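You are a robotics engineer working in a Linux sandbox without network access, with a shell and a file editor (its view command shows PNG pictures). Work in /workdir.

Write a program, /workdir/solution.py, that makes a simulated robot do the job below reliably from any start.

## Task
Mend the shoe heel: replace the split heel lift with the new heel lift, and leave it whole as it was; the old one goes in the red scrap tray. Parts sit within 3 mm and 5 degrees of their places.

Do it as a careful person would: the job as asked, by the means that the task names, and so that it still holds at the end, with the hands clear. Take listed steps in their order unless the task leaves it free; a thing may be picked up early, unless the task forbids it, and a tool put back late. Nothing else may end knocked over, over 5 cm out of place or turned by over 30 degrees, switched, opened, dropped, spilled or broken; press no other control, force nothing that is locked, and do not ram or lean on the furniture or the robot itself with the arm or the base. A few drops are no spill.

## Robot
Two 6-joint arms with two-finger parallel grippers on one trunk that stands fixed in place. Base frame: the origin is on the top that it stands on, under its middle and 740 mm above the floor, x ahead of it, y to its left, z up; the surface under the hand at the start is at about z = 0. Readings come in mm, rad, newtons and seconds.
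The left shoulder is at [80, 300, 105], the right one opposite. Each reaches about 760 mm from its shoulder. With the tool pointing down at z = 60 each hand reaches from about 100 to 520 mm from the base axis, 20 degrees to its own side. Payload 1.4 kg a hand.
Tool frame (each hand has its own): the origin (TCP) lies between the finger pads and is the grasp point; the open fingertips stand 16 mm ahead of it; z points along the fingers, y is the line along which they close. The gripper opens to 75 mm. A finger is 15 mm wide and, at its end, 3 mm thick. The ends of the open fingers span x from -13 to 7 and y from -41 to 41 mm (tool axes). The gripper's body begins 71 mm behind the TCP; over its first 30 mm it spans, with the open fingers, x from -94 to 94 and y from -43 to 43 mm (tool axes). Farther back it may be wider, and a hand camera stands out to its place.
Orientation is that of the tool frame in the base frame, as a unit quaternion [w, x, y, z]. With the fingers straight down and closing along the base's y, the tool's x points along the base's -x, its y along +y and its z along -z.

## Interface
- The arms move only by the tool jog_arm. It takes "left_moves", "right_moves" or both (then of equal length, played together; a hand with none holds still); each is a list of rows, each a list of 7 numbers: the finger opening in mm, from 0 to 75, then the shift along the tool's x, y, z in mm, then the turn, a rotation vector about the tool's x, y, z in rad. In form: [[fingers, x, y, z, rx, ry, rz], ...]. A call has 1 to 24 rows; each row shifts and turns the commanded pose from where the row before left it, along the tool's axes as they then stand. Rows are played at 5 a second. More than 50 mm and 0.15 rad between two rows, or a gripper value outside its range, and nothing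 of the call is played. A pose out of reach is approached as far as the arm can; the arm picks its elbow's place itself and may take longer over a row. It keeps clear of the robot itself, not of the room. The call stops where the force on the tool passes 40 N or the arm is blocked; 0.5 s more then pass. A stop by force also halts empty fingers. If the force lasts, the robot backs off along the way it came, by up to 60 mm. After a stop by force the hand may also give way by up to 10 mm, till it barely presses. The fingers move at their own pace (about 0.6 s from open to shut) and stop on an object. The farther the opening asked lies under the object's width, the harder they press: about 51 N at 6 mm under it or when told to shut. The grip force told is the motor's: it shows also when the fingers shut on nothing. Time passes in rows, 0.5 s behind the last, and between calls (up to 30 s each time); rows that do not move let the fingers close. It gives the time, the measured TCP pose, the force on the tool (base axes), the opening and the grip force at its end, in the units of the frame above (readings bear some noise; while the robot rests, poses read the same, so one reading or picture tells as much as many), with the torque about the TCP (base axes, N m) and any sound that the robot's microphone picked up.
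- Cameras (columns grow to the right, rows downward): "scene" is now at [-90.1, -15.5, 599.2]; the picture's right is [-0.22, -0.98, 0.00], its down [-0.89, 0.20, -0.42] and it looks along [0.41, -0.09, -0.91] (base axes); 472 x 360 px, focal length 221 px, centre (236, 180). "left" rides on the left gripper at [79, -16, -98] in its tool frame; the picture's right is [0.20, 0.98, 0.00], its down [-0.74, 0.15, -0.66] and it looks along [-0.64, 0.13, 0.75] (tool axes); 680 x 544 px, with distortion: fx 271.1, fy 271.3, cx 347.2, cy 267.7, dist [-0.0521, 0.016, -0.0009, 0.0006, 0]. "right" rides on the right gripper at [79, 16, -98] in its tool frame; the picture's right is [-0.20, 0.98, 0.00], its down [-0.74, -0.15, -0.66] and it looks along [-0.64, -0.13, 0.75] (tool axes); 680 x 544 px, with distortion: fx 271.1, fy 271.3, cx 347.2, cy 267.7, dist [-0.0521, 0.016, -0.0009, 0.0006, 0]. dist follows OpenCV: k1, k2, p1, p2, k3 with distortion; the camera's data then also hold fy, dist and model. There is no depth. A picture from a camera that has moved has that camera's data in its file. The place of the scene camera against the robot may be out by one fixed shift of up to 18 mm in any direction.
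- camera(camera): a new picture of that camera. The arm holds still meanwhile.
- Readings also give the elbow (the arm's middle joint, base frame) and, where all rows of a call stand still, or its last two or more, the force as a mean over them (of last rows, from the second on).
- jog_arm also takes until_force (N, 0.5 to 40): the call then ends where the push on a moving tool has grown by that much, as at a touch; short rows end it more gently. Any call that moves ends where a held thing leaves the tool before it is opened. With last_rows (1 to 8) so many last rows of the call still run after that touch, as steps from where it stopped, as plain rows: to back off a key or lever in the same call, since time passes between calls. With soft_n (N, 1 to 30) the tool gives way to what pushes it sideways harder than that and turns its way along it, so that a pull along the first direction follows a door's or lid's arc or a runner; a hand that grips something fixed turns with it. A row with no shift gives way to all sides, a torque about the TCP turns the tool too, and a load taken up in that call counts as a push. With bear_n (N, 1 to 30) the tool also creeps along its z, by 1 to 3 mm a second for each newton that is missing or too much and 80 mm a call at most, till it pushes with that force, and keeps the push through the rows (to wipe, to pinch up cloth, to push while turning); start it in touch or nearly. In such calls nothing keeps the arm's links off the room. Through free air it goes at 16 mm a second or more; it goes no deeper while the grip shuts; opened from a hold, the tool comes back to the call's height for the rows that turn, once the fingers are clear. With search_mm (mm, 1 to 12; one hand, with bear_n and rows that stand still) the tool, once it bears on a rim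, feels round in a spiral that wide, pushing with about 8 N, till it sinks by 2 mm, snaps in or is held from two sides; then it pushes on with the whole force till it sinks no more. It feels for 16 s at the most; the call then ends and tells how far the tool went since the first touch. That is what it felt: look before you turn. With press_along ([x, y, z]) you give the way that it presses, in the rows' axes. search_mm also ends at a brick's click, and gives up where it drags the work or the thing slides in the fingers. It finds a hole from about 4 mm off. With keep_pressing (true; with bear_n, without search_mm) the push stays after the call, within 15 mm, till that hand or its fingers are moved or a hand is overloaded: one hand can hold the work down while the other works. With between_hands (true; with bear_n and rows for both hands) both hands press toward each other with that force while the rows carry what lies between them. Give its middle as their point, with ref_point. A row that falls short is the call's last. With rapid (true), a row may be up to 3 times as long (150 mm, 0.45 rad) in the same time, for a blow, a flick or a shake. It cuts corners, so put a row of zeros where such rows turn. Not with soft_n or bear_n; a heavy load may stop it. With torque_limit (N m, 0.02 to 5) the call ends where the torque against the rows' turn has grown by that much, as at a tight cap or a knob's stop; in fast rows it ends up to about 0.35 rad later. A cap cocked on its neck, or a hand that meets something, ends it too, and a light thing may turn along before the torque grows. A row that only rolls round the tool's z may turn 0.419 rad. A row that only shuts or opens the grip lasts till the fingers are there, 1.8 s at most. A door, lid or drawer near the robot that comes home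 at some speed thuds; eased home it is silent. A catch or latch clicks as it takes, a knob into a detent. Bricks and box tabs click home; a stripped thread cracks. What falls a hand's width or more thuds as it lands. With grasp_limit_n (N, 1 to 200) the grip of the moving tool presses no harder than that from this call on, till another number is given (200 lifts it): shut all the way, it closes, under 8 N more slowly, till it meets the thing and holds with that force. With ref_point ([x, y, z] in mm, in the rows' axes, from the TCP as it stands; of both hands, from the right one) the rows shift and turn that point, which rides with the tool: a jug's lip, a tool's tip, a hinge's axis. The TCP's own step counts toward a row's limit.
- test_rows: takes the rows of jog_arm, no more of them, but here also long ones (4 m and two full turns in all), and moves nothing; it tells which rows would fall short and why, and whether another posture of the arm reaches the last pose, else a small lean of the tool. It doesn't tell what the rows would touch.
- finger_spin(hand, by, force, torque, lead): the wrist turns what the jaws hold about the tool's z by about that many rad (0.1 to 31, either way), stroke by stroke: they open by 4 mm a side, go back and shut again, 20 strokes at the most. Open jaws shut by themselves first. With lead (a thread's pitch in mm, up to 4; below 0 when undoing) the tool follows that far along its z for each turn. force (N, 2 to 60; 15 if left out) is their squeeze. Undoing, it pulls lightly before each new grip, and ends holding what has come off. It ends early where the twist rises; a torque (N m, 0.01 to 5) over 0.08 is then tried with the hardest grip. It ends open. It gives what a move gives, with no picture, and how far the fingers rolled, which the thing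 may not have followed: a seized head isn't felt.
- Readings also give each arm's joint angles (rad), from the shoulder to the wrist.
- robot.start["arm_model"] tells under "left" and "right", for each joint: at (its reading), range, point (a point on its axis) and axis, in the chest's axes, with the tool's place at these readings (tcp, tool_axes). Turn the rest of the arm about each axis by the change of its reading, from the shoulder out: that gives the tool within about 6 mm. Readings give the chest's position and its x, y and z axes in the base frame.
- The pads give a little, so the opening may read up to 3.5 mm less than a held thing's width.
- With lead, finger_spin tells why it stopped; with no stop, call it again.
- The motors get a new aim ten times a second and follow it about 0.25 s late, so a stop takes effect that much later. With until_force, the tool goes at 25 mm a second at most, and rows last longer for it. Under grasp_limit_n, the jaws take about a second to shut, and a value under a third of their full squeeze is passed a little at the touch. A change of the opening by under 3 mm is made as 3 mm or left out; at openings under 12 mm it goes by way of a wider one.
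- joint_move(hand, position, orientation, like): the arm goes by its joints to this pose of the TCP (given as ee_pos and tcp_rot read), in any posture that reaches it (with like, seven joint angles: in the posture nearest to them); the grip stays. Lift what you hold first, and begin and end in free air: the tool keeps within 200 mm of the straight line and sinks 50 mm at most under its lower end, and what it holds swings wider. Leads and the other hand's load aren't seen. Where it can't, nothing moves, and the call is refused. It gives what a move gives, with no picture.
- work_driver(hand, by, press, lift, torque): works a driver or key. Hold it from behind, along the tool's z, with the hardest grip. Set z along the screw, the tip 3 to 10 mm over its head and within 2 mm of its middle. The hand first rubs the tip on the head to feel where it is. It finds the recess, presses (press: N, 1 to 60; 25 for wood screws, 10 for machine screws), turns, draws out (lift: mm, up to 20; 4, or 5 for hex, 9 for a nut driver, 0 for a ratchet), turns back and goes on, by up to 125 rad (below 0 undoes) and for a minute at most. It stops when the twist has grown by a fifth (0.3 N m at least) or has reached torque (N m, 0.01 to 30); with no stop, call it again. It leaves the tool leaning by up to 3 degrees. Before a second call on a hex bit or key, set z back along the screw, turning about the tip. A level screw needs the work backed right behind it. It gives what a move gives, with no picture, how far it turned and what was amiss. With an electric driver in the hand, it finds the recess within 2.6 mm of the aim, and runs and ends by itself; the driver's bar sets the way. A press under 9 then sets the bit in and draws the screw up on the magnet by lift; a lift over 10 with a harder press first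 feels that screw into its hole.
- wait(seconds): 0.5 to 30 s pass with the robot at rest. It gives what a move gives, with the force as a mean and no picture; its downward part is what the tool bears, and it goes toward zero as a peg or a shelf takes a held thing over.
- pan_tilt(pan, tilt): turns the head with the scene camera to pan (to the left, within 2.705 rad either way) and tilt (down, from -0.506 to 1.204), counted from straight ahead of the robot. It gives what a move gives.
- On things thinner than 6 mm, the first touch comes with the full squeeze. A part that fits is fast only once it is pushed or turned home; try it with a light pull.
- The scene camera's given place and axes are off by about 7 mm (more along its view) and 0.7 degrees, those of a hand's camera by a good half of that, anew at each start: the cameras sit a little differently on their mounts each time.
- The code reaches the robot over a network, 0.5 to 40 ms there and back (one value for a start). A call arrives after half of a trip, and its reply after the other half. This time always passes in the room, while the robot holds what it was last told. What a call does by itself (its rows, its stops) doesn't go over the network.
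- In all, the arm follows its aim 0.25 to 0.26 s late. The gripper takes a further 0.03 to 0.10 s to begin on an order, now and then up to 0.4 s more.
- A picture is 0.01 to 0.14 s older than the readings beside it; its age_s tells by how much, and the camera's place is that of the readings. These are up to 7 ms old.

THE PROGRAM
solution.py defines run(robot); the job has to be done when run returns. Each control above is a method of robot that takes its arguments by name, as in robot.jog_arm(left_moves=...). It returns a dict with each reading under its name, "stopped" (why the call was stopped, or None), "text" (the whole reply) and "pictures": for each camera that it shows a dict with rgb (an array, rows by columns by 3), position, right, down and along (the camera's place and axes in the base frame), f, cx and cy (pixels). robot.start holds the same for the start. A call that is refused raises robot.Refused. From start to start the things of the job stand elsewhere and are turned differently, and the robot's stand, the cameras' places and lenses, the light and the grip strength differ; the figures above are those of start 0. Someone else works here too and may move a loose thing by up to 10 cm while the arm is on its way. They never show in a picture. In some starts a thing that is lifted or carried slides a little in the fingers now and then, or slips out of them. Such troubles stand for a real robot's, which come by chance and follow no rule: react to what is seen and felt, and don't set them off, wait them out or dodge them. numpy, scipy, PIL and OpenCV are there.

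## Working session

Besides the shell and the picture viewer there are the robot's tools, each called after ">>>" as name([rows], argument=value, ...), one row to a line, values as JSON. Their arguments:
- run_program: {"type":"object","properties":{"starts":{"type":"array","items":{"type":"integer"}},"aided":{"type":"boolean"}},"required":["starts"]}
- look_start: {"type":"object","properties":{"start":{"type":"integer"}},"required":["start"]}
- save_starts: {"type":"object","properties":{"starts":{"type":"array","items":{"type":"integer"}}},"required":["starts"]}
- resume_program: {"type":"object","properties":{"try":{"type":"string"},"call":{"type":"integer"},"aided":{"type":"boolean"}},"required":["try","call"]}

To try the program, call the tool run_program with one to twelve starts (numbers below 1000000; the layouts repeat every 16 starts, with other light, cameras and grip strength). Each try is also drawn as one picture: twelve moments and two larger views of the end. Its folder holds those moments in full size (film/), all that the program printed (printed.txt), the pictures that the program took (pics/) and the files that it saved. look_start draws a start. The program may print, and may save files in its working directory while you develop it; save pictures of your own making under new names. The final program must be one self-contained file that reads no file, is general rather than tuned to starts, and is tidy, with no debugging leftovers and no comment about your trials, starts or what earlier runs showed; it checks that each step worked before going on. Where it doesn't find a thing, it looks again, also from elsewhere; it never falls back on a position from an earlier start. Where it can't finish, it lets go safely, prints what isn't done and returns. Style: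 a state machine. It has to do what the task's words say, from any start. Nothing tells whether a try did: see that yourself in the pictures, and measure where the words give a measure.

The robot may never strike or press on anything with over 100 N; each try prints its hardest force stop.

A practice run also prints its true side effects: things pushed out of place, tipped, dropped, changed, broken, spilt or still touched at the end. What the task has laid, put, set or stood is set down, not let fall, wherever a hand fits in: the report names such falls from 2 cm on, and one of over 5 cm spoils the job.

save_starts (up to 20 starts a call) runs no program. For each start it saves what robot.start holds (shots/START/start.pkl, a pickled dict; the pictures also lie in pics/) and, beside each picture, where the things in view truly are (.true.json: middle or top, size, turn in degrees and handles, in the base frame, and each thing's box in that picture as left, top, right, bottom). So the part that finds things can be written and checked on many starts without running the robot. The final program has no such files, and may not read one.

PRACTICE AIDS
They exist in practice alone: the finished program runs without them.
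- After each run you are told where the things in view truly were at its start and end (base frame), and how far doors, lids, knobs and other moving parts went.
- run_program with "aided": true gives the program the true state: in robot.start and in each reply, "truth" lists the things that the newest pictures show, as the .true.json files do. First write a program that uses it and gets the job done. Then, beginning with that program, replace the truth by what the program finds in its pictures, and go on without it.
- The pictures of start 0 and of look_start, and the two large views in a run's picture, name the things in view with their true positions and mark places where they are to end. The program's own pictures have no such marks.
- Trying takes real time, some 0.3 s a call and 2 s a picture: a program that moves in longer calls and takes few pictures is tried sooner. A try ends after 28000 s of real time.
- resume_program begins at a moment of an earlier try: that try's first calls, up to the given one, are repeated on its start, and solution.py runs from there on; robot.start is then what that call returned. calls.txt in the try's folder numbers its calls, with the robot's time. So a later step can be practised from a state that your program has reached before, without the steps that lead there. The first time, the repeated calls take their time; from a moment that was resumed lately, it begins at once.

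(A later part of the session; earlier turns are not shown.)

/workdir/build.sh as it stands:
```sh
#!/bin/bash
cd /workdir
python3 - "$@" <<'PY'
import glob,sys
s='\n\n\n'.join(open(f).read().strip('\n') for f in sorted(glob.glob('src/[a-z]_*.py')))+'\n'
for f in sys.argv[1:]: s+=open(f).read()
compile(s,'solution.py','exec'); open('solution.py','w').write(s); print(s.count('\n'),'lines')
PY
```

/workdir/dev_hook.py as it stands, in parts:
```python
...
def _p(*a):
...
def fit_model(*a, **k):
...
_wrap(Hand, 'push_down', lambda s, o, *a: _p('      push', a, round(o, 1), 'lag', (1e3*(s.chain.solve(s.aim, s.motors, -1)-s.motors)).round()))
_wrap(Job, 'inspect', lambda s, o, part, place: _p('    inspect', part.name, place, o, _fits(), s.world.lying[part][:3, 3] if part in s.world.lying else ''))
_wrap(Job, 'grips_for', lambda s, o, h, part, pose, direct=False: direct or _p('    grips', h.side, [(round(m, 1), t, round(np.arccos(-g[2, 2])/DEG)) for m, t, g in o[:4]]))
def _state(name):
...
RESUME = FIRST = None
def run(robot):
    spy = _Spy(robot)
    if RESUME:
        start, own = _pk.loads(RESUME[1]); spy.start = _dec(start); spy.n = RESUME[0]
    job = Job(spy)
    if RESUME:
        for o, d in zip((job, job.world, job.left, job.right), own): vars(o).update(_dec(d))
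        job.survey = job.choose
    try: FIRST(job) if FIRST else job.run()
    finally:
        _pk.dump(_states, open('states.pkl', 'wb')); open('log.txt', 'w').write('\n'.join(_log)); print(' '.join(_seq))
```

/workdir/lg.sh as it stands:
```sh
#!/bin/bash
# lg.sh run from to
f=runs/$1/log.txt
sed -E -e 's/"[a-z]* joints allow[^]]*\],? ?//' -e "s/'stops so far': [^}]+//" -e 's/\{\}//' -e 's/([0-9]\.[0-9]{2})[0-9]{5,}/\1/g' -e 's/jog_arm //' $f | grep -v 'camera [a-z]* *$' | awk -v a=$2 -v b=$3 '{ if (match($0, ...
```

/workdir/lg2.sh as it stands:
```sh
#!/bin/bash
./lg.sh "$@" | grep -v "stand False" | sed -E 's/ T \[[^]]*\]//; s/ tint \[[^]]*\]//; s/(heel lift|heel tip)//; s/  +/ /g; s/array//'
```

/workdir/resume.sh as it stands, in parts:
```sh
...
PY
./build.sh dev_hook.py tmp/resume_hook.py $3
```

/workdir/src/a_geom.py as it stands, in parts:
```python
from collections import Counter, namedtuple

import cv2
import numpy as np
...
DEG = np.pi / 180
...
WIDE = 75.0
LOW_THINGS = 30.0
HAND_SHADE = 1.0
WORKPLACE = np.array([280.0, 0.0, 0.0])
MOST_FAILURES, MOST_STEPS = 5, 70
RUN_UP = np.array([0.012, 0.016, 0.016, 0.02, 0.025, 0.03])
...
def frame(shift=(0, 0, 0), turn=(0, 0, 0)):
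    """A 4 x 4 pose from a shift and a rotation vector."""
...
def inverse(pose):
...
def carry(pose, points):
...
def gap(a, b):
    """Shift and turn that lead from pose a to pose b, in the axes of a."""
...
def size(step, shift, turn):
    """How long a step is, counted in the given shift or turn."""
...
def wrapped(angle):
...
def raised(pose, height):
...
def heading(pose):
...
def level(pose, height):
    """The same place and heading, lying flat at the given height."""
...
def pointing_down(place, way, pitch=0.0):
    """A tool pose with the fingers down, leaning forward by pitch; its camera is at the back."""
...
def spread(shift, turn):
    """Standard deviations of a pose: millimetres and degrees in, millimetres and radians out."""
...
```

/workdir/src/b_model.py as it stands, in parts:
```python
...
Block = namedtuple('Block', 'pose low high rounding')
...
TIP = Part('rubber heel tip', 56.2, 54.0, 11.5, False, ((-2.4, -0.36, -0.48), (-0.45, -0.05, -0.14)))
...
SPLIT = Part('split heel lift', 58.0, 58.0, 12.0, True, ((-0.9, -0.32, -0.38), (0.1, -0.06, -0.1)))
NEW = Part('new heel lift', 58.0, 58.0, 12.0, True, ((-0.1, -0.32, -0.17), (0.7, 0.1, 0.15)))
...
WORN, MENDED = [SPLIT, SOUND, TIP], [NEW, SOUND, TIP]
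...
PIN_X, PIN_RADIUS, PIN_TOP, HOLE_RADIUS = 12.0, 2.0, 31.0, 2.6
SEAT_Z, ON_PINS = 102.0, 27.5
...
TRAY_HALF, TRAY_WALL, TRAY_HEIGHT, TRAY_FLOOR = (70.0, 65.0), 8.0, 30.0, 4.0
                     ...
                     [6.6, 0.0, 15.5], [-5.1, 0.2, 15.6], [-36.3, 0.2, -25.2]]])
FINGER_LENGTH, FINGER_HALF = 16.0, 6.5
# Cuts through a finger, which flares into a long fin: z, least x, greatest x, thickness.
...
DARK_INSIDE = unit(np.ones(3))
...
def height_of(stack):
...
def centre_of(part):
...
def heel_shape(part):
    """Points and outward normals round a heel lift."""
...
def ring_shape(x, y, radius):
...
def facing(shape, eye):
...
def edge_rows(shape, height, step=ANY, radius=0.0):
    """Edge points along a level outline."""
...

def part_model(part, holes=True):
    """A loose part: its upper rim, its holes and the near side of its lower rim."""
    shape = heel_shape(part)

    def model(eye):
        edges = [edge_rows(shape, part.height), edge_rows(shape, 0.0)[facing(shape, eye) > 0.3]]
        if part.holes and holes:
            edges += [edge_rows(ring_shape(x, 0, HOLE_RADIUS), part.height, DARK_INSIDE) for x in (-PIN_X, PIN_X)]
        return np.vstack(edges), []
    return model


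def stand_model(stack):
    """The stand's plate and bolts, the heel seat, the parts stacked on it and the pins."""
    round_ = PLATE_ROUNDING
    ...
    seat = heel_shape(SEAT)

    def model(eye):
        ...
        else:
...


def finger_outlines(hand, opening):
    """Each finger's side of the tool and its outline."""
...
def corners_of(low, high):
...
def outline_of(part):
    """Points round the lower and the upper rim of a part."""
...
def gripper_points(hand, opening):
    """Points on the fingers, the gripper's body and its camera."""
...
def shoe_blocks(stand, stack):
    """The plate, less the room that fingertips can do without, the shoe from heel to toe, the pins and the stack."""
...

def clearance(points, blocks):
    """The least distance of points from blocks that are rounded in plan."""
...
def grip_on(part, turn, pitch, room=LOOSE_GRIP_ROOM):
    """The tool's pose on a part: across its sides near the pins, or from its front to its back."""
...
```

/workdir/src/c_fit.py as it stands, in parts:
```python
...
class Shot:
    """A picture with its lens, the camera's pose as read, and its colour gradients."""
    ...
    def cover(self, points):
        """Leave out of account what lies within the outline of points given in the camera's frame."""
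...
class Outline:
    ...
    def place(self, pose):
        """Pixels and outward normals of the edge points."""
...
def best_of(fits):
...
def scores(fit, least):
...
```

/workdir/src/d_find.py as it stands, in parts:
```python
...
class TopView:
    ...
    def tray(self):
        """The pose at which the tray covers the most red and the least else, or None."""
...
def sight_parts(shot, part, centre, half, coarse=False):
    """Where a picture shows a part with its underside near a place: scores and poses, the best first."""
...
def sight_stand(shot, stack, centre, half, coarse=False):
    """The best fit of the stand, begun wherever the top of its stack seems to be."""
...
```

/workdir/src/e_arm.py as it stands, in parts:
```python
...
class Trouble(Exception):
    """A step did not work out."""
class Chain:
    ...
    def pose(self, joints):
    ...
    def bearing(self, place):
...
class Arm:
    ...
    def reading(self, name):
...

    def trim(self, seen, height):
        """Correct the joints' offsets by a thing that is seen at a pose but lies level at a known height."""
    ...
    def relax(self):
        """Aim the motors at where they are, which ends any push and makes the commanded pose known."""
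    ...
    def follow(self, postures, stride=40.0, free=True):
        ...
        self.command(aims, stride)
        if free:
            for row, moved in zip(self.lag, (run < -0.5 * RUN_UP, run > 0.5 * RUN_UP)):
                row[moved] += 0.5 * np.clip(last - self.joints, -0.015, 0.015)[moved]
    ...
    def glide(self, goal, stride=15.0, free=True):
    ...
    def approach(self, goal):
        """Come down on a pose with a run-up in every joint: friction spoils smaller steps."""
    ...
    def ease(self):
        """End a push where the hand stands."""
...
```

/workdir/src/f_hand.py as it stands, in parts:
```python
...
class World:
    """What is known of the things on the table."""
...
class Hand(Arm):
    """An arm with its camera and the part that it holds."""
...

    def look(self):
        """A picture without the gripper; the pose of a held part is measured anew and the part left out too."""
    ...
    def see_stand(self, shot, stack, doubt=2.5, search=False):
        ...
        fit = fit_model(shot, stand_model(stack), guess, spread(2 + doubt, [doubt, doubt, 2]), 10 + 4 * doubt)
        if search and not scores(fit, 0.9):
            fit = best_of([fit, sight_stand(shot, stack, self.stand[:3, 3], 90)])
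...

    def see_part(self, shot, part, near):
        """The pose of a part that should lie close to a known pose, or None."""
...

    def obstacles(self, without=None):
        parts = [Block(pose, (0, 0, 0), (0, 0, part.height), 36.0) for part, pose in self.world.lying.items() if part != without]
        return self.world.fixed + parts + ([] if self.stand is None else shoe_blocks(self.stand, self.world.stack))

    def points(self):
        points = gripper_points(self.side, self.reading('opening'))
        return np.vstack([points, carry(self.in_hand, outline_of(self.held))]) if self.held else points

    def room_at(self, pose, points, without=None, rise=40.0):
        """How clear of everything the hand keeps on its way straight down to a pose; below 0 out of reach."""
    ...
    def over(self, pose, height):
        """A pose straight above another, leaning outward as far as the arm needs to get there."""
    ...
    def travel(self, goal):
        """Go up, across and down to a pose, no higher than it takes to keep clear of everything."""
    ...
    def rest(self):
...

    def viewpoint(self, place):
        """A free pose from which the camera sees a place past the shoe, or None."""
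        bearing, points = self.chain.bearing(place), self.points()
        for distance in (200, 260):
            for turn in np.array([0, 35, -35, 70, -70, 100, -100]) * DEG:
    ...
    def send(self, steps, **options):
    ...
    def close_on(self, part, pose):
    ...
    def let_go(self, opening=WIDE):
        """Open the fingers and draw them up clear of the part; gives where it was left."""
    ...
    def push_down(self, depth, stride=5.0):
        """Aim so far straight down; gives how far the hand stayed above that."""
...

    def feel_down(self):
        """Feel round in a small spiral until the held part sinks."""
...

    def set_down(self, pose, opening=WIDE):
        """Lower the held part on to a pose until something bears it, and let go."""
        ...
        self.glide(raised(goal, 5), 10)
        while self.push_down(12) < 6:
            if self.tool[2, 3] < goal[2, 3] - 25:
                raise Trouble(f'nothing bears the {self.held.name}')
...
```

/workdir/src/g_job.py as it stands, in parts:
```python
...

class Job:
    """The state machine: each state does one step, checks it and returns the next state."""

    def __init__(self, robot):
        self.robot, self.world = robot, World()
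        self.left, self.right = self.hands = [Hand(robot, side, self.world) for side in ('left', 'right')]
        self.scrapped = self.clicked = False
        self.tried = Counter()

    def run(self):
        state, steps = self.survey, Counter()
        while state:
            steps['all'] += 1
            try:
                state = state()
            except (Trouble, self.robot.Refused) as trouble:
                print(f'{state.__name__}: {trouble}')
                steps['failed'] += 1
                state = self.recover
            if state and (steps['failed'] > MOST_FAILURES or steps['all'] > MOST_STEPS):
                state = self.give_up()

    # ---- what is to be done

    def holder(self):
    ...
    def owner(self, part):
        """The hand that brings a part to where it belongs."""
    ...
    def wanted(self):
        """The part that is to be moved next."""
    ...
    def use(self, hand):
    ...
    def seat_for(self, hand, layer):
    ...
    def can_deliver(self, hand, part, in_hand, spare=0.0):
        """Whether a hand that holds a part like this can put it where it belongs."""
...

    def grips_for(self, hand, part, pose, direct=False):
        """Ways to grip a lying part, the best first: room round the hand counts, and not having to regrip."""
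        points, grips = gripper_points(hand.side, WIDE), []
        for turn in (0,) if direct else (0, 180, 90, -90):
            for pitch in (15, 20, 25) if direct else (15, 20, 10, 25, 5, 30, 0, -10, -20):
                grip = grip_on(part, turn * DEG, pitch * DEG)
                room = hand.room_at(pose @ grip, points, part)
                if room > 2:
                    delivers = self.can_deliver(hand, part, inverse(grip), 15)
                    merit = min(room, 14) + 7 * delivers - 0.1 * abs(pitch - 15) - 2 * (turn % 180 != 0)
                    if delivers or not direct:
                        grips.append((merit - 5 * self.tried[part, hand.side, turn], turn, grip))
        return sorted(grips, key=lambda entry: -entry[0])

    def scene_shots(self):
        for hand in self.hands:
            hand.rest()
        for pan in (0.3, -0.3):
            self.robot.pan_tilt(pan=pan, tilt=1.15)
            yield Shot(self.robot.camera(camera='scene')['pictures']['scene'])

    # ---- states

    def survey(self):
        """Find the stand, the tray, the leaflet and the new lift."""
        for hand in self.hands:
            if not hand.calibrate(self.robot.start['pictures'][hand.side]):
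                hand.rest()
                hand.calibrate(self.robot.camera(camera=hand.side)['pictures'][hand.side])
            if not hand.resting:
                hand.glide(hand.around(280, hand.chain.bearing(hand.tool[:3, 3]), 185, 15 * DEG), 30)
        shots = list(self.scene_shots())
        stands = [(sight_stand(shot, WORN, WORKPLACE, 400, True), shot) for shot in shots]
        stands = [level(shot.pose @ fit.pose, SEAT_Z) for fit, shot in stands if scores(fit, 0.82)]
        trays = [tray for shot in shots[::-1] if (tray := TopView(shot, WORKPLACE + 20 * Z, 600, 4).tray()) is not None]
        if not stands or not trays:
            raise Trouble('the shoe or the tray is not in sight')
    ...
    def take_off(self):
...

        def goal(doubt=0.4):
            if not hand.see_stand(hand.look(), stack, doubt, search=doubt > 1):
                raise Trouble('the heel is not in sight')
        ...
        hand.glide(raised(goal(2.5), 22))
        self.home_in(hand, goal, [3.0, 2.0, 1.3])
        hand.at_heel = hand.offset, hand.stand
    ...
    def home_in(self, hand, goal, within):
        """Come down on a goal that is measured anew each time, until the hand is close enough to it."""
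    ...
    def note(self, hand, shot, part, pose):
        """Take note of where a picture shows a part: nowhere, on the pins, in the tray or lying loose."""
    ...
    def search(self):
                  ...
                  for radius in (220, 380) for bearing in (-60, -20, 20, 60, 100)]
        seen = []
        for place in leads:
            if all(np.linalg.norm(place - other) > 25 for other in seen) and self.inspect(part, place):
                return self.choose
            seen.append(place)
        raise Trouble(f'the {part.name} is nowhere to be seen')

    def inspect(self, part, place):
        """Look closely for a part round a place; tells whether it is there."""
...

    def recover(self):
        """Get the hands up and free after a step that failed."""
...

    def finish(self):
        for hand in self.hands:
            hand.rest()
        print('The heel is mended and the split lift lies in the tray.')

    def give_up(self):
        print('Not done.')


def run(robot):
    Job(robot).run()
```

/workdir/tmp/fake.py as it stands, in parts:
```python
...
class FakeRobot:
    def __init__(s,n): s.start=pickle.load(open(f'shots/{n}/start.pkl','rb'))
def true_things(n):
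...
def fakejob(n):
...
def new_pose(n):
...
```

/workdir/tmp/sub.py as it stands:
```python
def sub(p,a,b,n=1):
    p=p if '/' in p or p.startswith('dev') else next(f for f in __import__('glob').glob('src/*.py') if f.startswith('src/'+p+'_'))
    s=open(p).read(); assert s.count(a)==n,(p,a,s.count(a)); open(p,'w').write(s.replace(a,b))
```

View /workdir/tmp/o.png

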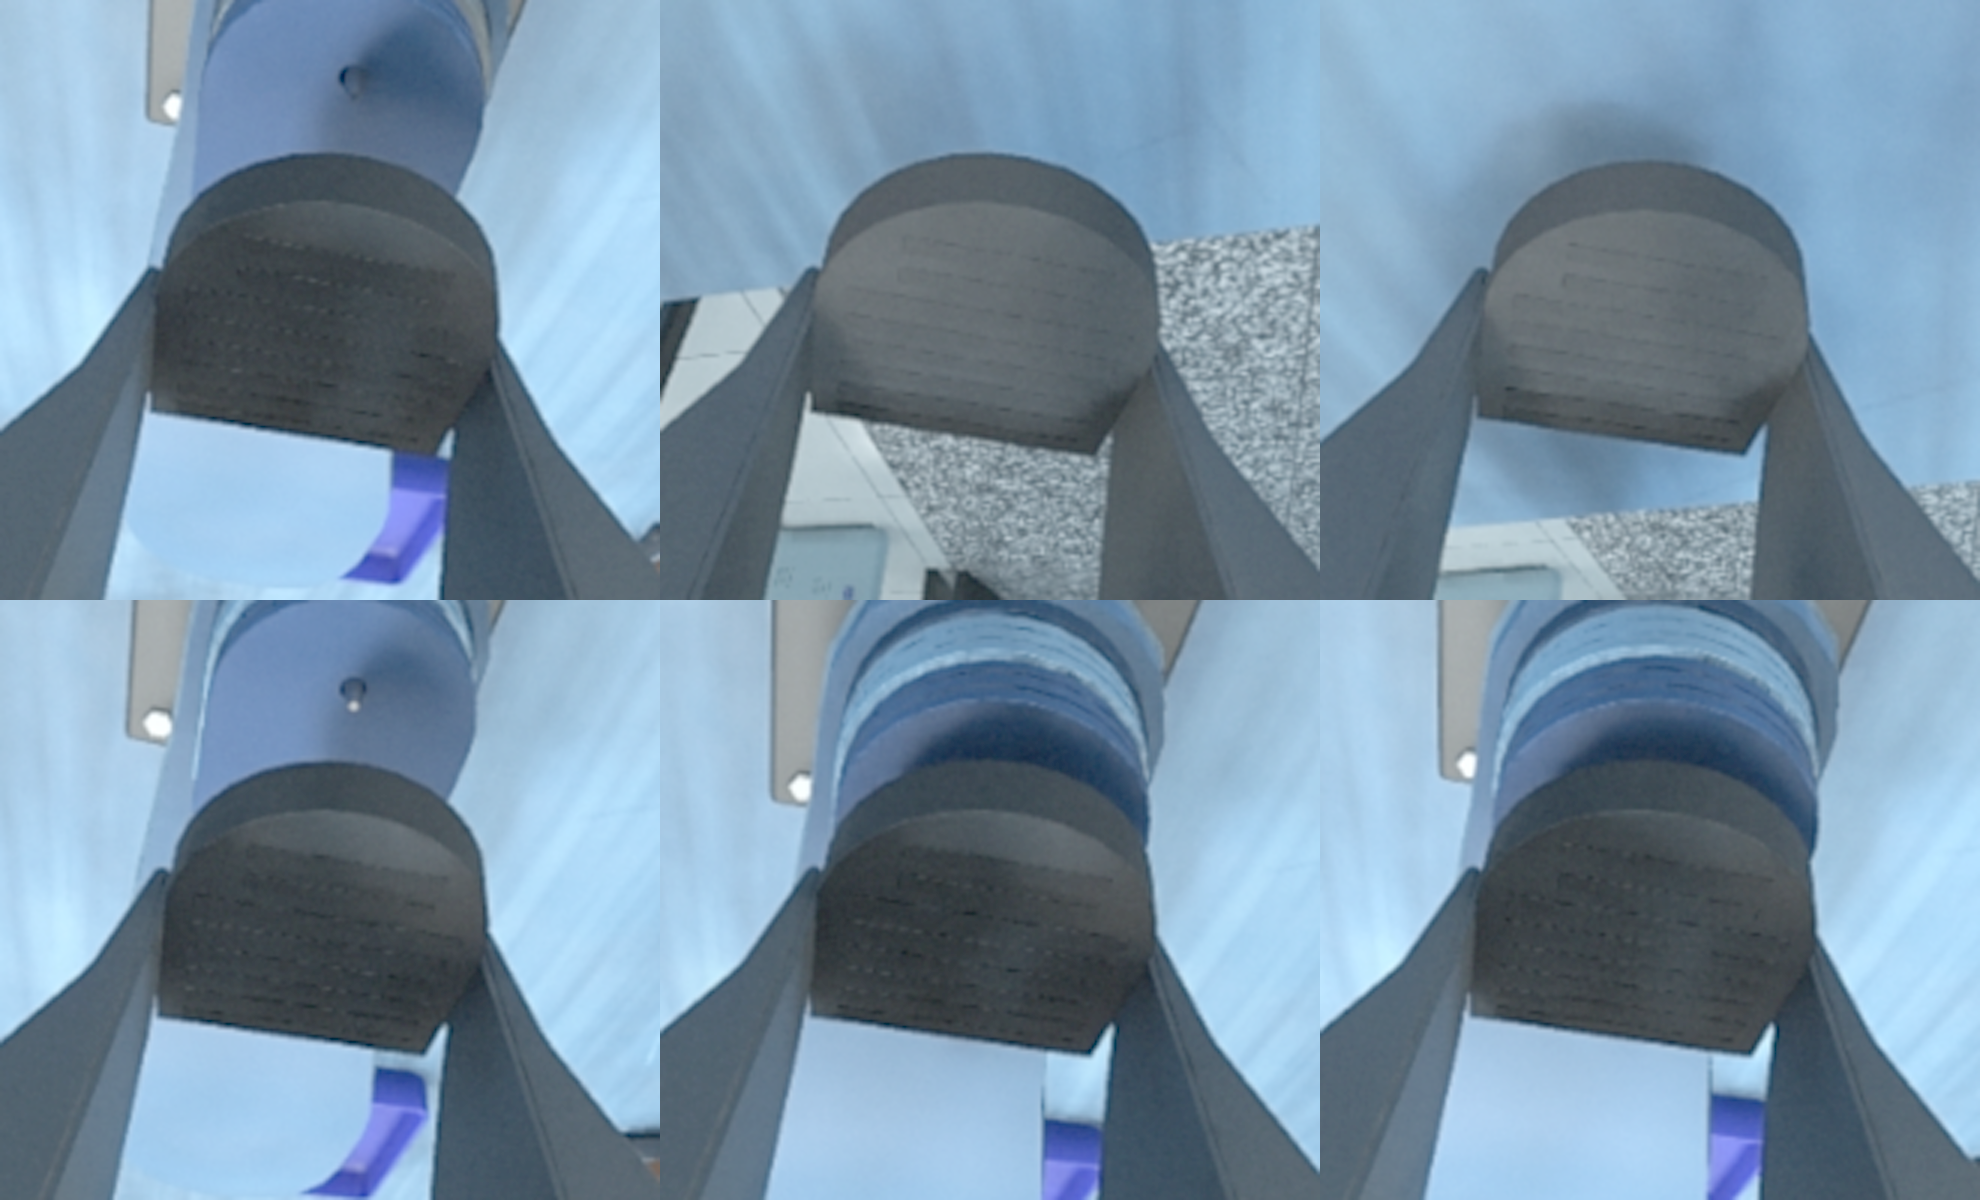

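```bash
cd /workdir && ./lg2.sh 020_start4 150 190 | cut -c1-170
```

```text
 #150 209.7 left 5 [245.7, 53.3, 178.7] F [-1.28, 2.37, -1.56] g 75.0 0.0 
 stand True 0.98/153 [239.7 70.5 102. ] -89.7 off [0. 0.2 0.5 2.9 0.9 0.1] 
 part sound 0.95/83 (([239.9, 70. , 113.5]), -89, 0, [-0.93, 0.18, 0.03])
== pick_up rubber t=209.7 #151
 #152 215.2 left 24 [190.5, 573.6, 190.2] F [0.6, 1.4, 1.2] g 75.0 0.1 
 #153 217.2 left 7 [190.3, 578.6, 92.9] F [0.14, -0.03, 0.99] g 75.0 0.1 
 inspect rubber [194.2 560. 0.9] True 0.98/67 [190.6 560.3 -0.9]
 grips left [(21.0, 0, 15), (20.5, 0, 20), (20.5, 0, 10), (20.0, 0, 25)]
 grips right []
 #155 219.5 left 7 [201.9, 572.6, 62.5] F [-0.56, 0.28, 1.01] g 75.0 0.1 
 part rubber 0.98/67 (([192.3, 560.4, -0.2]), 63, 3, [-0.80, -0.20, -0.28])
 #157 221.0 left 4 [204.9, 573.4, 41.6] F [-0.61, 0.32, 1.3] g 75.0 0.0 
 part rubber 0.98/67 (([192.6, 559.3, -0. ]), 63, 3, [-0.85, -0.18, -0.27])
 #159 222.6 left 5 [203.4, 570.4, 24.2] F [0.04, -0.37, 3.32] g 75.0 0.0 
 approach err [-0.8 -2.9 0.6]
 part rubber 0.97/67 (([192. , 558.7, 0.1]), 63, 2, [-0.92, -0.18, -0.25])
 #161 224.0 left 3 [204.5, 571.6, 23.9] F [-0.03, -0.35, 3.28] g 50.4 49.7 
 #162 225.7 left 6 [206.2, 571.2, 63.3] F [0.24, 0.03, -1.86] g 50.4 49.4 
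 held rubber 0.93/67 tips [ 0.3 -1. 7.4] rot [ 1.8 -12.7 1. ]
== put_on rubber t=225.7 #163
 #164 231.2 left 24 [242.7, 60.3, 200.1] F [-2.6, 2.2, -3.1] g 50.4 49.8 
 #165 231.9 left 1 [242.5, 60.6, 200.1] F [-1.34, 2.24, -2.52] g 50.4 49.9 
 held rubber 0.94/67 tips [-0.6 -1.4 8.5] rot [ 1.5 -12.1 0.7]
 stand True 0.96/140 [240.2 71.1 102. ] -89.8 off [0. 0.3 0.6 2.9 0.9 0.1] held@stand [ 2.1 -1.8 69.2] [ 0.3 -0.3 1. ]
 held rubber 0.95/67 tips [-0.7 -1.4 8.6] rot [ 1.4 -12.1 0.6]
 stand True 0.96/140 [240.3 71.2 102. ] -89.8 off [0. 0.3 0.6 2.9 0.9 0.1] held@stand [ 2.2 -1.7 69.2] [ 0.4 -0.3 1. ]
 #168 233.9 left 6 [245.6, 58.9, 164.0] F [1.1, -2.64, 0.85] g 52.9 50.1 
 approach err [ 1.1 -2.5 -0.6]
 held rubber 0.90/67 tips [ 2.4 -0.6 5.7] rot [ 0.8 -13.7 -0. ]
 stand True 0.97/126 [240.3 72.4 102. ] -89.5 off [0. 0.3 0.6 3. 0.7 0.1] held@stand [ 0.9 -0.4 35.4] [0.7 1.6 0.1]
 #170 235.6 left 5 [245.9, 58.4, 163.9] F [1.12, -2.08, 1.57] g 53.1 50.0 
 approach err [-0.5 -1.8 1.1]
 held rubber 0.89/67 tips [ 3.7 -0.5 4.3] rot [ 0.8 -15.2 -0.1]
 stand True 0.97/124 [240.6 72.4 102. ] -89.4 off [0. 0.3 0.6 3. 0.8 0.1] held@stand [ 0.9 -0.7 36.5] [ 0.3 1.2 -0.4]
 #172 237.3 left 5 [246.4, 57.7, 161.5] F [1.26, -2.28, 1.51] g 53.1 49.9 
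 approach err [-1.2 -1.3 0.7]
 held rubber 0.87/67 tips [ 3.9 -0.5 4. ] rot [ 0.7 -15.7 -0.2]
 stand True 0.96/123 [240.1 72.6 102. ] -89.4 off [0. 0.3 0.6 3. 0.9 0.1] held@stand [ 1.6 -0.5 34.5] [ 0.1 0.6 -0.2]
 #174 239.0 left 5 [247.1, 58.7, 159.9] F [1.12, -2.5, 1.52] g 53.1 50.3 
 approach err [ 0.5 -1. -0.7]
 held rubber 0.86/67 tips [ 3.9 -0.5 4.1] rot [ 0.7 -15.6 -0.2]
 stand True 0.97/124 [240.4 72.1 102. ] -89.4 off [0. 0.3 0.6 3. 0.9 0.1] held@stand [ 0.9 0.2 32.6] [ 0.1 0. -0.1]
 #176 241.9 left 11 [246.7, 57.8, 151.7] F [1.03, -1.4, 6.88] g 53.1 49.6 
 push (12, 1.5) 4.3 lag [ -5. -3. 34. -35. -3. 0.]
 held rubber 0.87/67 tips [ 3.9 -0.5 4.1] rot [ 0.9 -15.5 -0. ]
 stand True 0.95/118 [239.5 71.7 102. ] -89.5 off [0. 0.3 0.6 3.1 0.8 0.1] held@stand [ 1.2 0.6 25. ] [ 0.1 -0.3 -0.4]
 #178 243.4 left 4 [246.4, 58.0, 152.7] F [0.98, -1.44, 5.91] g 53.1 50.0 
 push (np.float64(9.01),) 9.0 lag [ -2. -5. 31. -32. -1. 0.]
 held rubber 0.88/67 tips [ 4. -0.5 4.5] rot [ 0.6 -14.2 -0.2]
 stand True 0.97/112 [239.5 71.8 102. ] -89.4 off [0. 0.3 0.6 3.1 0.9 0.1] held@stand [ 1.3 0.6 24.9] [ 1.2 -2.7 -0.2]
 #180 244.8 left 4 [246.6, 58.6, 152.7] F [0.57, -0.95, 7.89] g 53.1 50.3 
 #181 246.4 left 5 [245.9, 57.6, 151.1] F [-0.25, 0.31, 14.73] g 53.1 50.2 
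 #182 248.3 left 7 [245.8, 57.7, 151.0] F [-0.89, 1.43, 19.09] g 53.1 50.3 
 #183 250.4 left 8 [245.5, 57.6, 150.8] F [-1.75, 2.09, 21.53] g 53.1 50.1 
 #184 252.8 left 9 [245.2, 58.8, 148.1] F [-2.21, 3.08, 24.76] g 53.1 49.6 
 #185 255.5 left 11 [244.7, 58.8, 146.6] F [-2.39, 4.5, 27.82] g 53.1 50.0 
 #186 258.5 left 12 [244.2, 58.4, 146.3] F [-2.67, 6.39, 32.55] g 53.1 50.0 
 held rubber 0.90/67 tips [ 3.6 -0.5 4.2] rot [ 0.8 -18.4 -0.3]
 stand True 0.95/115 [240.2 70. 101.6] -89.4 off [ 0. -0.2 -0.4 3.2 1. 0.1] held@stand [ 2.5 1. 24.8] [ 4.2 -2.6 0.2]
 #188 259.9 left 4 [244.7, 58.1, 153.9] F [-0.18, 1.51, 8.59] g 53.1 49.7 
 #189 261.3 left 3 [248.2, 57.2, 155.0] F [-0.01, 0.57, 2.04] g 75.0 0.1 
 #190 263.0 left 6 [248.8, 57.5, 190.2] F [-1.09, 2.3, -2.04] g 75.0 0.1 
 stand True 0.97/155 [240.5 70.6 102.6] -89.4 off [0. 0.3 0.6 2.8 0.8 0.1] 
 part rubber 0.96/68 (([240.5, 70.5, 126.8]), -87, 0, [-1.38, -0.18, -0.27])
```

```bash
cd /workdir && cp -r src tmp/src_020 && cat > tmp/t.py <<'E'
exec(open('tmp/sub.py').read())
def between(p,a,b,new):
    f=next(f for f in __import__('glob').glob('src/*.py') if f.startswith('src/'+p+'_'))
    s=open(f).read(); i=s.index(a); k=s.index(b,i) if b else len(s); open(f,'w').write(s[:i]+new+s[k:])

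# ---- model
between('b','def part_model','def stand_model','''def part_model(part, holes=True, squash=np.eye(3)):
    """A loose part: its upper rim, its holes and the near side of its lower rim."""
    shape = heel_shape(part)

    def model(eye):
        edges = [edge_rows(shape, part.height), edge_rows(shape, 0.0)[facing(shape, eye) > 0.3]]
        if part.holes and holes:
            edges += [edge_rows(ring_shape(x, 0, HOLE_RADIUS), part.height, DARK_INSIDE) for x in (-PIN_X, PIN_X)]
        edges = np.vstack(edges)
        edges[:, 0:3] = edges[:, 0:3] @ squash
        return edges, []
    return model


''')
sub('b','''def clearance(points''','''def tray_blocks(tray):
    """The tray's four walls."""
    x, y = np.array(TRAY_HALF) - TRAY_WALL / 2
    ends = [((-x, -y), (x, -y)), ((-x, y), (x, y)), ((-x, -y), (-x, y)), ((x, -y), (x, y))]
    return [Block(tray, (*a, 0), (*b, TRAY_HEIGHT - 5), 0.0) for a, b in ends]


def clearance(points''')
open('src/b_model.py','a').write('''


def touch_on(place, way, pitch):
    """The tool's pose with the lowest corner of its shut fingers on a place."""
    return pointing_down(place, way, pitch) @ frame([-FINGER_HALF * np.sign(pitch), 0, -FINGER_LENGTH])
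''')
s=open('src/b_model.py').read().replace('\n\n\n\ndef touch_on','\n\n\ndef touch_on'); open('src/b_model.py','w').write(s)

# ---- arm
sub('e','''        if free:
            for row''','''        if free and self.push() > 10 and size(gap(self.tool, self.chain.pose(last)), 6, 3 * DEG) > 1:
            raise Trouble(f'the {self.side} hand met something')
        if free:
            for row''')
sub('e','''    def trim(self''','''    def push(self):
        """How hard the tool presses on things; what the joints' friction adds is a few newtons."""
        return np.linalg.norm(self.reading('mean force' if f'{self.side}_mean force' in self.reply else 'ft_force'))

    def trim(self''')

# ---- hand
between('f','    def look(self)','    def see_part','''    def look(self, measure=True):
        """A picture without the gripper; the pose of a held part is measured anew and the part left out too."""
        picture = self.robot.camera(camera=self.side)['pictures'][self.side]
        shot, back = Shot(picture, self.tool @ self.mount, HAND_SHADE), inverse(self.mount)
        opening = self.reading('opening')
        shot.cover(carry(back, corners_of((-45, -60, -110), (25, 60, -62))))
        if self.held:
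            if measure:
                self.see_held(shot)
            shot.cover(carry(back @ self.in_hand, outline_of(self.held)))
        for side, outline in finger_outlines(self.side, opening):
            root = corners_of((-36, opening / 2, -66), (10, opening / 2 + 25, -66)) * [1, side, 1]
            shot.cover(carry(back, np.vstack([outline, root])))
        return shot

    def see_held(self, shot):
        """Measure how the part sits in the fingers; rubber is as much narrower as they squash it."""
        part, across = self.held, self.in_hand[1, :3]
        full = part.width if abs(across[1]) > 0.7 else part.length
        squash = np.eye(3) - np.outer(across, across) * max(1 - (self.reading('opening') + PAD_GIVE) / full, 0)
        model = part_model(part, squash=squash)
        fit = fit_model(shot, model, inverse(self.mount) @ self.in_hand, spread(3, 4), 12)
        if not scores(fit, 0.8):
            swung = [inverse(self.mount) @ frame(Z * 12, Y * angle * DEG) @ frame(-Z * 12) @ self.in_hand
                     for angle in (-30, -15, 0, 15, 30)]
            other = best_of(fit_model(shot, model, pose, spread(6, 8), 24) for pose in swung)
            fit = other if fit is None or scores(other, fit.score + 0.06) else fit
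        if not scores(fit, 0.6):
            raise Trouble(f'the {part.name} does not show in the fingers')
        self.in_hand = self.mount @ fit.pose

    def see_stand(self, shot, stack, whole=False):
        """Measure where the stand is. It is level, so a view of the whole also tells how the hand is really turned."""
        sigma, reach = (spread(4.5, [2.5, 2.5, 2]), 20) if whole else (spread(2.5, [0.4, 0.4, 2]), 12)
        fit = fit_model(shot, stand_model(stack), inverse(shot.pose) @ self.stand, sigma, reach)
        if whole and not scores(fit, 0.9):
            fit = best_of([fit, sight_stand(shot, stack, self.stand[:3, 3], 90)])
        if not scores(fit, 0.75) or fit.count < 60:
            return False
        if whole:
            self.trim(shot.pose @ fit.pose, SEAT_Z)
            shot.pose = self.tool @ self.mount
        seen = shot.pose @ fit.pose
        self.stand = level(seen, seen[2, 3])
        return True

''')
sub('b',"FINGER_LENGTH, FINGER_HALF = 16.0, 6.5","FINGER_LENGTH, FINGER_HALF, PAD_GIVE = 16.0, 6.5, 0.9")
E
python3 - < tmp/t.py; grep -n "see_stand" src/*.py
```

```text
src/f_hand.py:67:    def see_stand(self, shot, stack, whole=False):
src/g_job.py:142:            if not hand.see_stand(hand.look(), stack, doubt, search=doubt > 1):
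src/g_job.py:164:        if not hand.see_stand(hand.look(), stack, 0.8):
src/g_job.py:267:                hand.see_stand(shot, self.world.stack)
src/g_job.py:288:            hand.see_stand(shot, self.world.stack)
src/g_job.py:315:            if not hand.see_stand(hand.look(), stack, doubt):
src/g_job.py:327:            hand.see_stand(hand.look(), stack, 0.6)
src/g_job.py:345:        hand.see_stand(shot, stack + [part])
```

```bash
cd /workdir && cat >> tmp/sub.py <<'E'
def between(p,a,b,new):
    f=next(f for f in __import__('glob').glob('src/*.py') if f.startswith('src/'+p+'_'))
    s=open(f).read(); i=s.index(a); k=s.index(b,i) if b else len(s); open(f,'w').write(s[:i]+new+s[k:])
E
cat > tmp/t.py <<'E'
exec(open('tmp/sub.py').read())
sub('f',"def see_stand(self, shot, stack, whole=False):","def see_stand(self, shot, stack, whole=False, search=False):")
sub('f',"if whole and not scores(fit, 0.9):","if search and not scores(fit, 0.9):")
between('f','    def obstacles','    def points','''    def obstacles(self, without=None):
        world = self.world
        blocks = [Block(pose, (0, 0, 0), (0, 0, part.height), 36.0) for part, pose in world.lying.items() if part != without]
        blocks += [] if self.stand is None else shoe_blocks(self.stand, world.stack) + tray_blocks(world.tray)
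        return world.fixed + blocks

''')
between('f','    def viewpoint','        bearing, points','''    def viewpoint(self, place, distances):
        """A free pose from which the camera sees a place past the shoe, or None."""
''')
sub('f',"for distance in (200, 260):","for distance in distances:")
between('f','    def feel_down','    def set_down','''    def bear_down(self, shifts, force, **options):
        """Make shifts, given in the base frame, while pushing straight down with a force."""
        axes = self.tool[:3, :3]
        self.aim = None
        self.send([np.r_[shift @ axes, 0, 0, 0] for shift in shifts], bear_n=force, press_along=(-Z @ axes).tolist(), **options)
        self.relax()

    def press(self, force):
        """Push straight down, harder step by step, until there is a click or the force is reached."""
        start = self.tool
        for depth in range(8, 80, 7):
            if 'snap' in self.sounds or self.push() > force:
                break
            self.glide(raised(start, -depth), 5, free=False)
        self.ease()

    def touch_down(self, most):
        """Lower the hand until something bears it."""
        lowest = self.tool[2, 3] - most
        while self.push_down(12) < 6:
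            if self.tool[2, 3] < lowest:
                raise Trouble(f'nothing bears the {self.side} hand')

''')
between('f',"        while self.push_down(12) < 6:\n            if self.tool[2, 3] < goal[2, 3] - 25:",None,'''        self.touch_down(30)
        return self.let_go(opening)
''')

# ---- job
between('g','    def __init__','    # ---- what is to be done','''    def __init__(self, robot):
        self.robot, self.world = robot, World()
        self.left, self.right = self.hands = [Hand(robot, side, self.world) for side in ('left', 'right')]
        self.scrapped = self.clicked = False
        self.tried = Counter()

    def run(self):
        state, steps, failures = self.survey, 0, 0
        while state and steps < MOST_STEPS and failures < MOST_FAILURES:
            steps += 1
            try:
                state = state()
            except (Trouble, self.robot.Refused) as trouble:
                print(f'{state.__name__}: {trouble}')
                state, failures = self.recover, failures + 1
        if state:
            self.give_up()

''')
between('g','    def grips_for','    def scene_shots','''    def grips_for(self, hand, part, pose, direct=False):
        """Ways to grip a lying part, the best first: room round the hand counts, and not having to regrip."""
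        points, grips = gripper_points(hand.side, WIDE), []
        for turn in (0,) if direct else (0, 180, 90, -90):
            for pitch in (15, 20, 25) if direct else (15, 20, 10, 25, 5, 30, 0, -10, -20):
                grip = grip_on(part, turn * DEG, pitch * DEG)
                room = hand.room_at(pose @ grip, points, part)
                if room > 2:
                    delivers = room > ENOUGH_ROOM and self.can_deliver(hand, part, inverse(grip), 15)
                    merit = min(room, 14) + 7 * delivers + 5 * (hand is self.owner(part)) - 0.1 * abs(pitch - 15)
                    merit -= 2 * (turn % 180 != 0) + 5 * self.tried[part, hand.side, turn]
                    if delivers or not direct:
                        grips.append(Grip(merit, room, hand, turn, grip))
        return sorted(grips, key=lambda grip: -grip.merit)

    def drags_for(self, part, pose):
        """Ways to drag a lying part away from what cramps it: merit, hand, its pose on the part, and the way."""
        for angle in np.arange(12) * 30 * DEG:
            way = frame(turn=Z * angle)[:3, 0]
            touch = carry(pose, centre_of(part) + Z * part.height / 2) + 12 * way
            blocks = self.left.obstacles(part)
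            track = [clearance((touch + share * DRAG * way) * [1, 1, 0] + 3 * Z, blocks) for share in (0, 0.3, 0.6, 1)]
            if min(track[1:]) < min(track[0] + 5, 35):
                continue
            openness = min(clearance(touch + DRAG * way + 60 * Z, blocks), 100)
            for hand in self.hands:
                points = gripper_points(hand.side, 0.0)
                for turn in np.arange(-120, 121, 30) * DEG:
                    for pitch in (-20, -5, 10, 25):
                        tool = touch_on(touch, hand.chain.bearing(touch) + turn, pitch * DEG)
                        room = hand.room_at(tool, points, part)
                        if room > 5 and hand.room_at(frame(DRAG * way) @ tool, points, part) > 5:
                            merit = min(room, 20) + 0.3 * openness - 0.05 * abs(pitch - 10) - abs(turn)
                            yield merit - 5 * self.tried[part, hand.side, round(angle, 1)], hand, inverse(pose) @ tool, way

''')
between('g','        def goal(doubt=0.4):\n            if not hand.see_stand(hand.look(), stack, doubt, search','        self.home_in(hand, goal, [3.0','''        def goal(first=False):
            self.check_heel(hand, whole=first, search=first)
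            return self.seat_for(hand, layer) @ grip

        hand.grip(WIDE)
        hand.travel(hand.over(self.seat_for(hand, layer) @ grip, 195))
        hand.glide(raised(goal(first=True), 22))
''')
sub('g','''        if not hand.see_stand(hand.look(), stack, 0.8):
            raise Trouble('the heel does not look as it should')
        return self.choose
''','''        self.check_heel(hand)
        return self.choose

    def check_heel(self, hand, measure=True, **how):
        if not hand.see_stand(hand.look(measure), self.world.stack, **how):
            raise Trouble('the heel does not look as it should')
''')
between('g','    def inspect','    def recover','''    def inspect(self, part, place, distances=(200, 260)):
        """Look closely for a part round a place; tells whether it is there."""
        for hand in sorted(self.hands, key=lambda hand: np.linalg.norm(place - hand.chain.foot) - 150 * (hand is self.owner(part))):
            viewpoint = hand.viewpoint(place, distances)
            if viewpoint is not None:
                self.use(hand).travel(viewpoint)
                shot = hand.look()
                hand.see_stand(shot, self.world.stack, whole=True)
                found = [pose for score, pose in sight_parts(shot, part, place, 170) if score > 0.78]
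                self.note(hand, shot, part, found[0] if found else None)
                return bool(found)
        return False

    def locate(self, hand, part):
        """Measure anew where a part lies that the hand is coming down on."""
        shot, last = hand.look(), self.world.lying[part]
        pose = hand.see_part(shot, part, last)
        if pose is None:
            found = [pose for score, pose in sight_parts(shot, part, last[:3, 3], 50) if score > 0.78]
            if not found or size(gap(found[0], last), 30, 15 * DEG) > 1:
                raise Trouble(f'the {part.name} is not where it was')
            pose = found[0]
        self.world.lying[part] = pose
        return pose

    def pick_up(self):
        """Look at the wanted part where it lies, and grip it."""
        part, lying = self.wanted(), self.world.lying
        last = lying.pop(part)[:3, 3]
        if not self.inspect(part, last):
            self.world.leads[part] = [last + 70 * way for way in (X, -X, Y, -Y)]
        if part not in lying:
            return self.choose
        grips = [grip for hand in self.hands for grip in self.grips_for(hand, part, lying[part])]
        grip = max(grips, key=lambda grip: grip.merit, default=None)
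        if (grip is None or grip.room < ENOUGH_ROOM or grip.merit < 5) and self.tried[part, 'drag'] < 3:
            return self.draw_out
        if grip is None:
            raise Trouble(f'no hand can get at the {part.name}')
        hand = self.use(grip.hand)
        self.tried[part, hand.side, grip.turn] += 1
        hand.travel(raised(lying[part] @ grip.pose, 40))
        hand.glide(raised(self.locate(hand, part) @ grip.pose, 18))
        self.home_in(hand, lambda: self.locate(hand, part) @ grip.pose, [2.5, 2.5, 2.0])
        hand.close_on(part, lying[part])
        self.tried.clear()
        del lying[part]
        hand.glide(raised(hand.tool, 40))
        hand.look()
        return self.choose

    def draw_out(self):
        """Lay the shut fingers on a part that lies too cramped for a grip, and drag it into the open."""
        part, lying = self.wanted(), self.world.lying
        self.tried[part, 'drag'] += 1
        _, hand, touch, way = max(self.drags_for(part, lying[part]), key=lambda drag: drag[0], default=[None] * 4)
        if hand is None:
            raise Trouble(f'no finger can get at the {part.name}')
        self.use(hand).grip(0.0)
        hand.travel(raised(lying[part] @ touch, 45))
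        hand.approach(raised(self.locate(hand, part) @ touch, 6))
        hand.touch_down(20)
        hand.bear_down([way * DRAG / 12] * 12, 5)
        hand.glide(hand.over(hand.tool, 130), free=False)
        hand.grip(WIDE)
        lying[part] = frame(DRAG * way) @ lying[part]
        return self.choose

    def over_heel(self, hand, place):
        """Bring the left hand high over the heel, where it knows its way from taking the parts off."""
        hand.offset, hand.stand = hand.at_heel
        self.use(hand).travel(hand.over(hand.stand @ place, 195))
        self.check_heel(hand)

    def put_on(self):
        """Bring the held part's holes over the pins and push it down on to the stack."""
        hand, stack = self.left, self.world.stack
        part = hand.held

        def goal():
            self.check_heel(hand)
            return hand.stand @ frame([0.5, 0, PIN_TOP + 2.5]) @ inverse(hand.in_hand)

        def height():
            hand.see_stand(hand.look(measure=False), stack)
            return gap(hand.stand, hand.tool @ hand.in_hand)[2]

        self.over_heel(hand, inverse(hand.in_hand))
        if not self.can_deliver(hand, part, hand.in_hand):
            return self.choose
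        self.home_in(hand, goal, [1.0, 1.0, 1.8])
        hand.sounds = ''
        hand.push_down(12, 1.5)
        above = height()
        if above > ON_PINS:
            hand.bear_down(np.zeros((2, 3)), 10, search_mm=4)
            above = height()
        if above > ON_PINS:
            raise Trouble(f'the {part.name} missed the pins')
        hand.push_down(max(above - height_of(stack), 0) + 8)
        if height() > height_of(stack) + 2.5:
            hand.press(15)
        self.clicked = part == TIP and 'snap' in hand.sounds
        pose = hand.let_go()
        shot = hand.look()
        hand.see_stand(shot, stack + [part])
        self.note(hand, shot, part, hand.see_part(shot, part, pose))
        return self.choose

    def press_home(self):
        """Press on the middle of the tip with shut fingers until it clicks."""
        hand, touch = self.left, touch_on(Z * (height_of(MENDED) + 8), 0.0, 15 * DEG)

        def goal():
            self.check_heel(hand)
            return hand.stand @ touch

        self.over_heel(hand, touch)
        self.home_in(hand, goal, [2.0, 1.5, 3.0])
        hand.grip(0.0)
        hand.sounds = ''
        hand.touch_down(20)
        hand.press(32)
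        self.clicked = 'snap' in hand.sounds
        hand.glide(hand.over(hand.tool, 195), free=False)
        hand.grip(WIDE)
        if not self.clicked:
            raise Trouble('the tip did not click')
        return self.choose

''')
between('g','    def finish','def run(robot)','''    def finish(self):
        """Look the heel over once more and take the hands away."""
        self.over_heel(self.left, grip_on(TIP, 0.0, 15 * DEG))
        for hand in self.hands:
            hand.rest()
        print('The heel is mended and the split lift lies in the tray.')

    def give_up(self):
        """Set down what is held, take the hands away and tell what is left to do."""
        for step in (self.recover, self.park, self.lay_down, self.recover, self.left.rest, self.right.rest):
            if self.holder() or step not in (self.park, self.lay_down):
                with suppress(Trouble, self.robot.Refused):
                    step()
        stack = self.world.stack
        done = {'take the split lift off the heel': SPLIT not in stack, 'lay the split lift in the tray': self.scrapped,
                **{f'put the {part.name} on': stack[:k + 1] == MENDED[:k + 1] for k, part in enumerate(MENDED)},
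                'press the tip home': self.clicked, 'check the mended heel': False}
        print('Not done: ' + '; '.join(step for step, is_done in done.items() if not is_done) + '.')

    def lay_down(self):
        """Lower what is held just where the hand is, and let go."""
        hand = self.holder()
        hand.touch_down(250)
        hand.let_go()


''')
sub('g','''        seen = []
        for place in leads:
            if all(np.linalg.norm(place - other) > 25 for other in seen) and self.inspect(part, place):
                return self.choose
            seen.append(place)
''','''        seen = []
        for place in leads:
            if all(np.linalg.norm(place - other) > 25 for other in seen) and self.inspect(part, place):
                return self.choose
            seen.append(place)
''')
sub('a',"from collections import Counter, namedtuple\n","from collections import Counter, namedtuple\nfrom contextlib import suppress\n")
sub('a',"HAND_SHADE = 1.0\n","HAND_SHADE = 1.0\nENOUGH_ROOM, DRAG = 10.0, 70.0\n")
sub('g',"class Job:","Grip = namedtuple('Grip', 'merit room hand turn pose')\n\n\nclass Job:")
s=open('dev_hook.py').read()
s=s.replace("[(round(m, 1), t, round(np.arccos(-g[2, 2])/DEG)) for m, t, g in o[:4]]","[(round(float(m), 1), round(float(r)), t, round(np.arcsin(-g[2, 0])/DEG)) for m, r, _, t, g in o[:4]]")
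s=s.replace("lambda s, o, part, place: _p(","lambda s, o, part, place, *a: _p(")
open('dev_hook.py','w').write(s)
E
python3 - < tmp/t.py; ./build.sh dev_hook.py; cat > tmp/t2.py <<'E'
exec(open('tmp/fake.py').read())
for n in range(16):
    j=fakejob(n); t=true_things(n)['new heel lift']; pose=new_pose(n); t0=time.time()
    g=max([g for h in j.hands for g in j.grips_for(h,NEW,pose)],key=lambda g:g.merit,default=None); t1=time.time()
    print(n,g and (round(g.merit,1),round(g.room),g.hand.side,g.turn,round(np.arcsin(-g.pose[2,0])/DEG)),round(t1-t0,1))
    if n in (3,8,12,13):
        for m,h,T,w in sorted(j.drags_for(NEW,pose),key=lambda d:-d[0])[:3]:
            T=pose@T; print('     drag',round(m,1),h.side,T[:3,3],round(wrapped(heading(T)+np.pi)/DEG),round(np.arcsin(-T[2,0])/DEG),w,round(h.room_at(T,gripper_points(h.side,0),NEW)),round(time.time()-t1,1))
E
python3 - < tmp/t2.py
```

```text
1579 lines
0 (26.0, 81, 'left', 0, 15) 0.2
1 (np.float64(17.0), 24, 'left', 90, 15) 0.3
2 (np.float64(17.0), 35, 'left', -90, 15) 0.2
3 (np.float64(14.5), 24, 'left', 90, -10) 0.2
     drag 50.0 right [177.52 152.51  28.89] 75 10 [-0.87 -0.5   0.  ] 26 2.8
     drag 49.5 right [179.15 151.58  28.89] 45 10 [-0.87 -0.5   0.  ] 29 2.8
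     drag 49.0 left [196.51 166.31  28.89] 15 10 [0.5  0.87 0.  ] 27 2.9
4 (26.0, 15, 'left', 0, 15) 0.2
5 (26.0, 63, 'left', 0, 15) 0.2
6 (np.float64(19.0), 105, 'left', 180, 15) 0.2
7 (26.0, 63, 'left', 0, 15) 0.2
8 (np.float64(5.4), 5, 'left', 90, -10) 0.2
     drag 44.9 left [176.24 229.97  35.25] 29 25 [0.5  0.87 0.  ] 20 1.7
     drag 43.9 right [164.42 208.96  35.25] 48 25 [-0.5  -0.87  0.  ] 21 1.7
     drag 43.9 left [176.67 229.85  35.26] 59 -20 [0.5  0.87 0.  ] 22 1.7
9 (26.0, 52, 'left', 0, 15) 0.2
10 (np.float64(19.0), 140, 'left', 180, 15) 0.2
11 (26.0, 35, 'left', 0, 15) 0.2
12 (11.5, 22, 'right', 0, -10) 0.2
     drag 50.0 left [260.69  55.2   28.89] -51 10 [0.87 0.5  0.  ] 22 2.3
     drag 50.0 left [256.29  59.59  28.89] -51 10 [0.5  0.87 0.  ] 21 2.3
     drag 49.6 left [262.28  49.18  28.89] -51 10 [1. 0. 0.] 20 2.3
13 (np.float64(-1.4), 4, 'right', -90, -20) 0.2
     drag 46.9 left [335.95  29.55  35.26] 46 -20 [0.87 0.5  0.  ] 21 1.0
     drag 42.0 left [331.56  33.94  35.26] 46 -20 [0.5  0.87 0.  ] 21 1.0
     drag 41.5 right [332.56  21.33  34.51] -41 -5 [ 0.87 -0.5   0.  ] 14 1.0
14 (np.float64(16.5), 29, 'left', 0, -10) 0.2
15 (np.float64(19.0), 24, 'left', 180, 15) 0.2
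```

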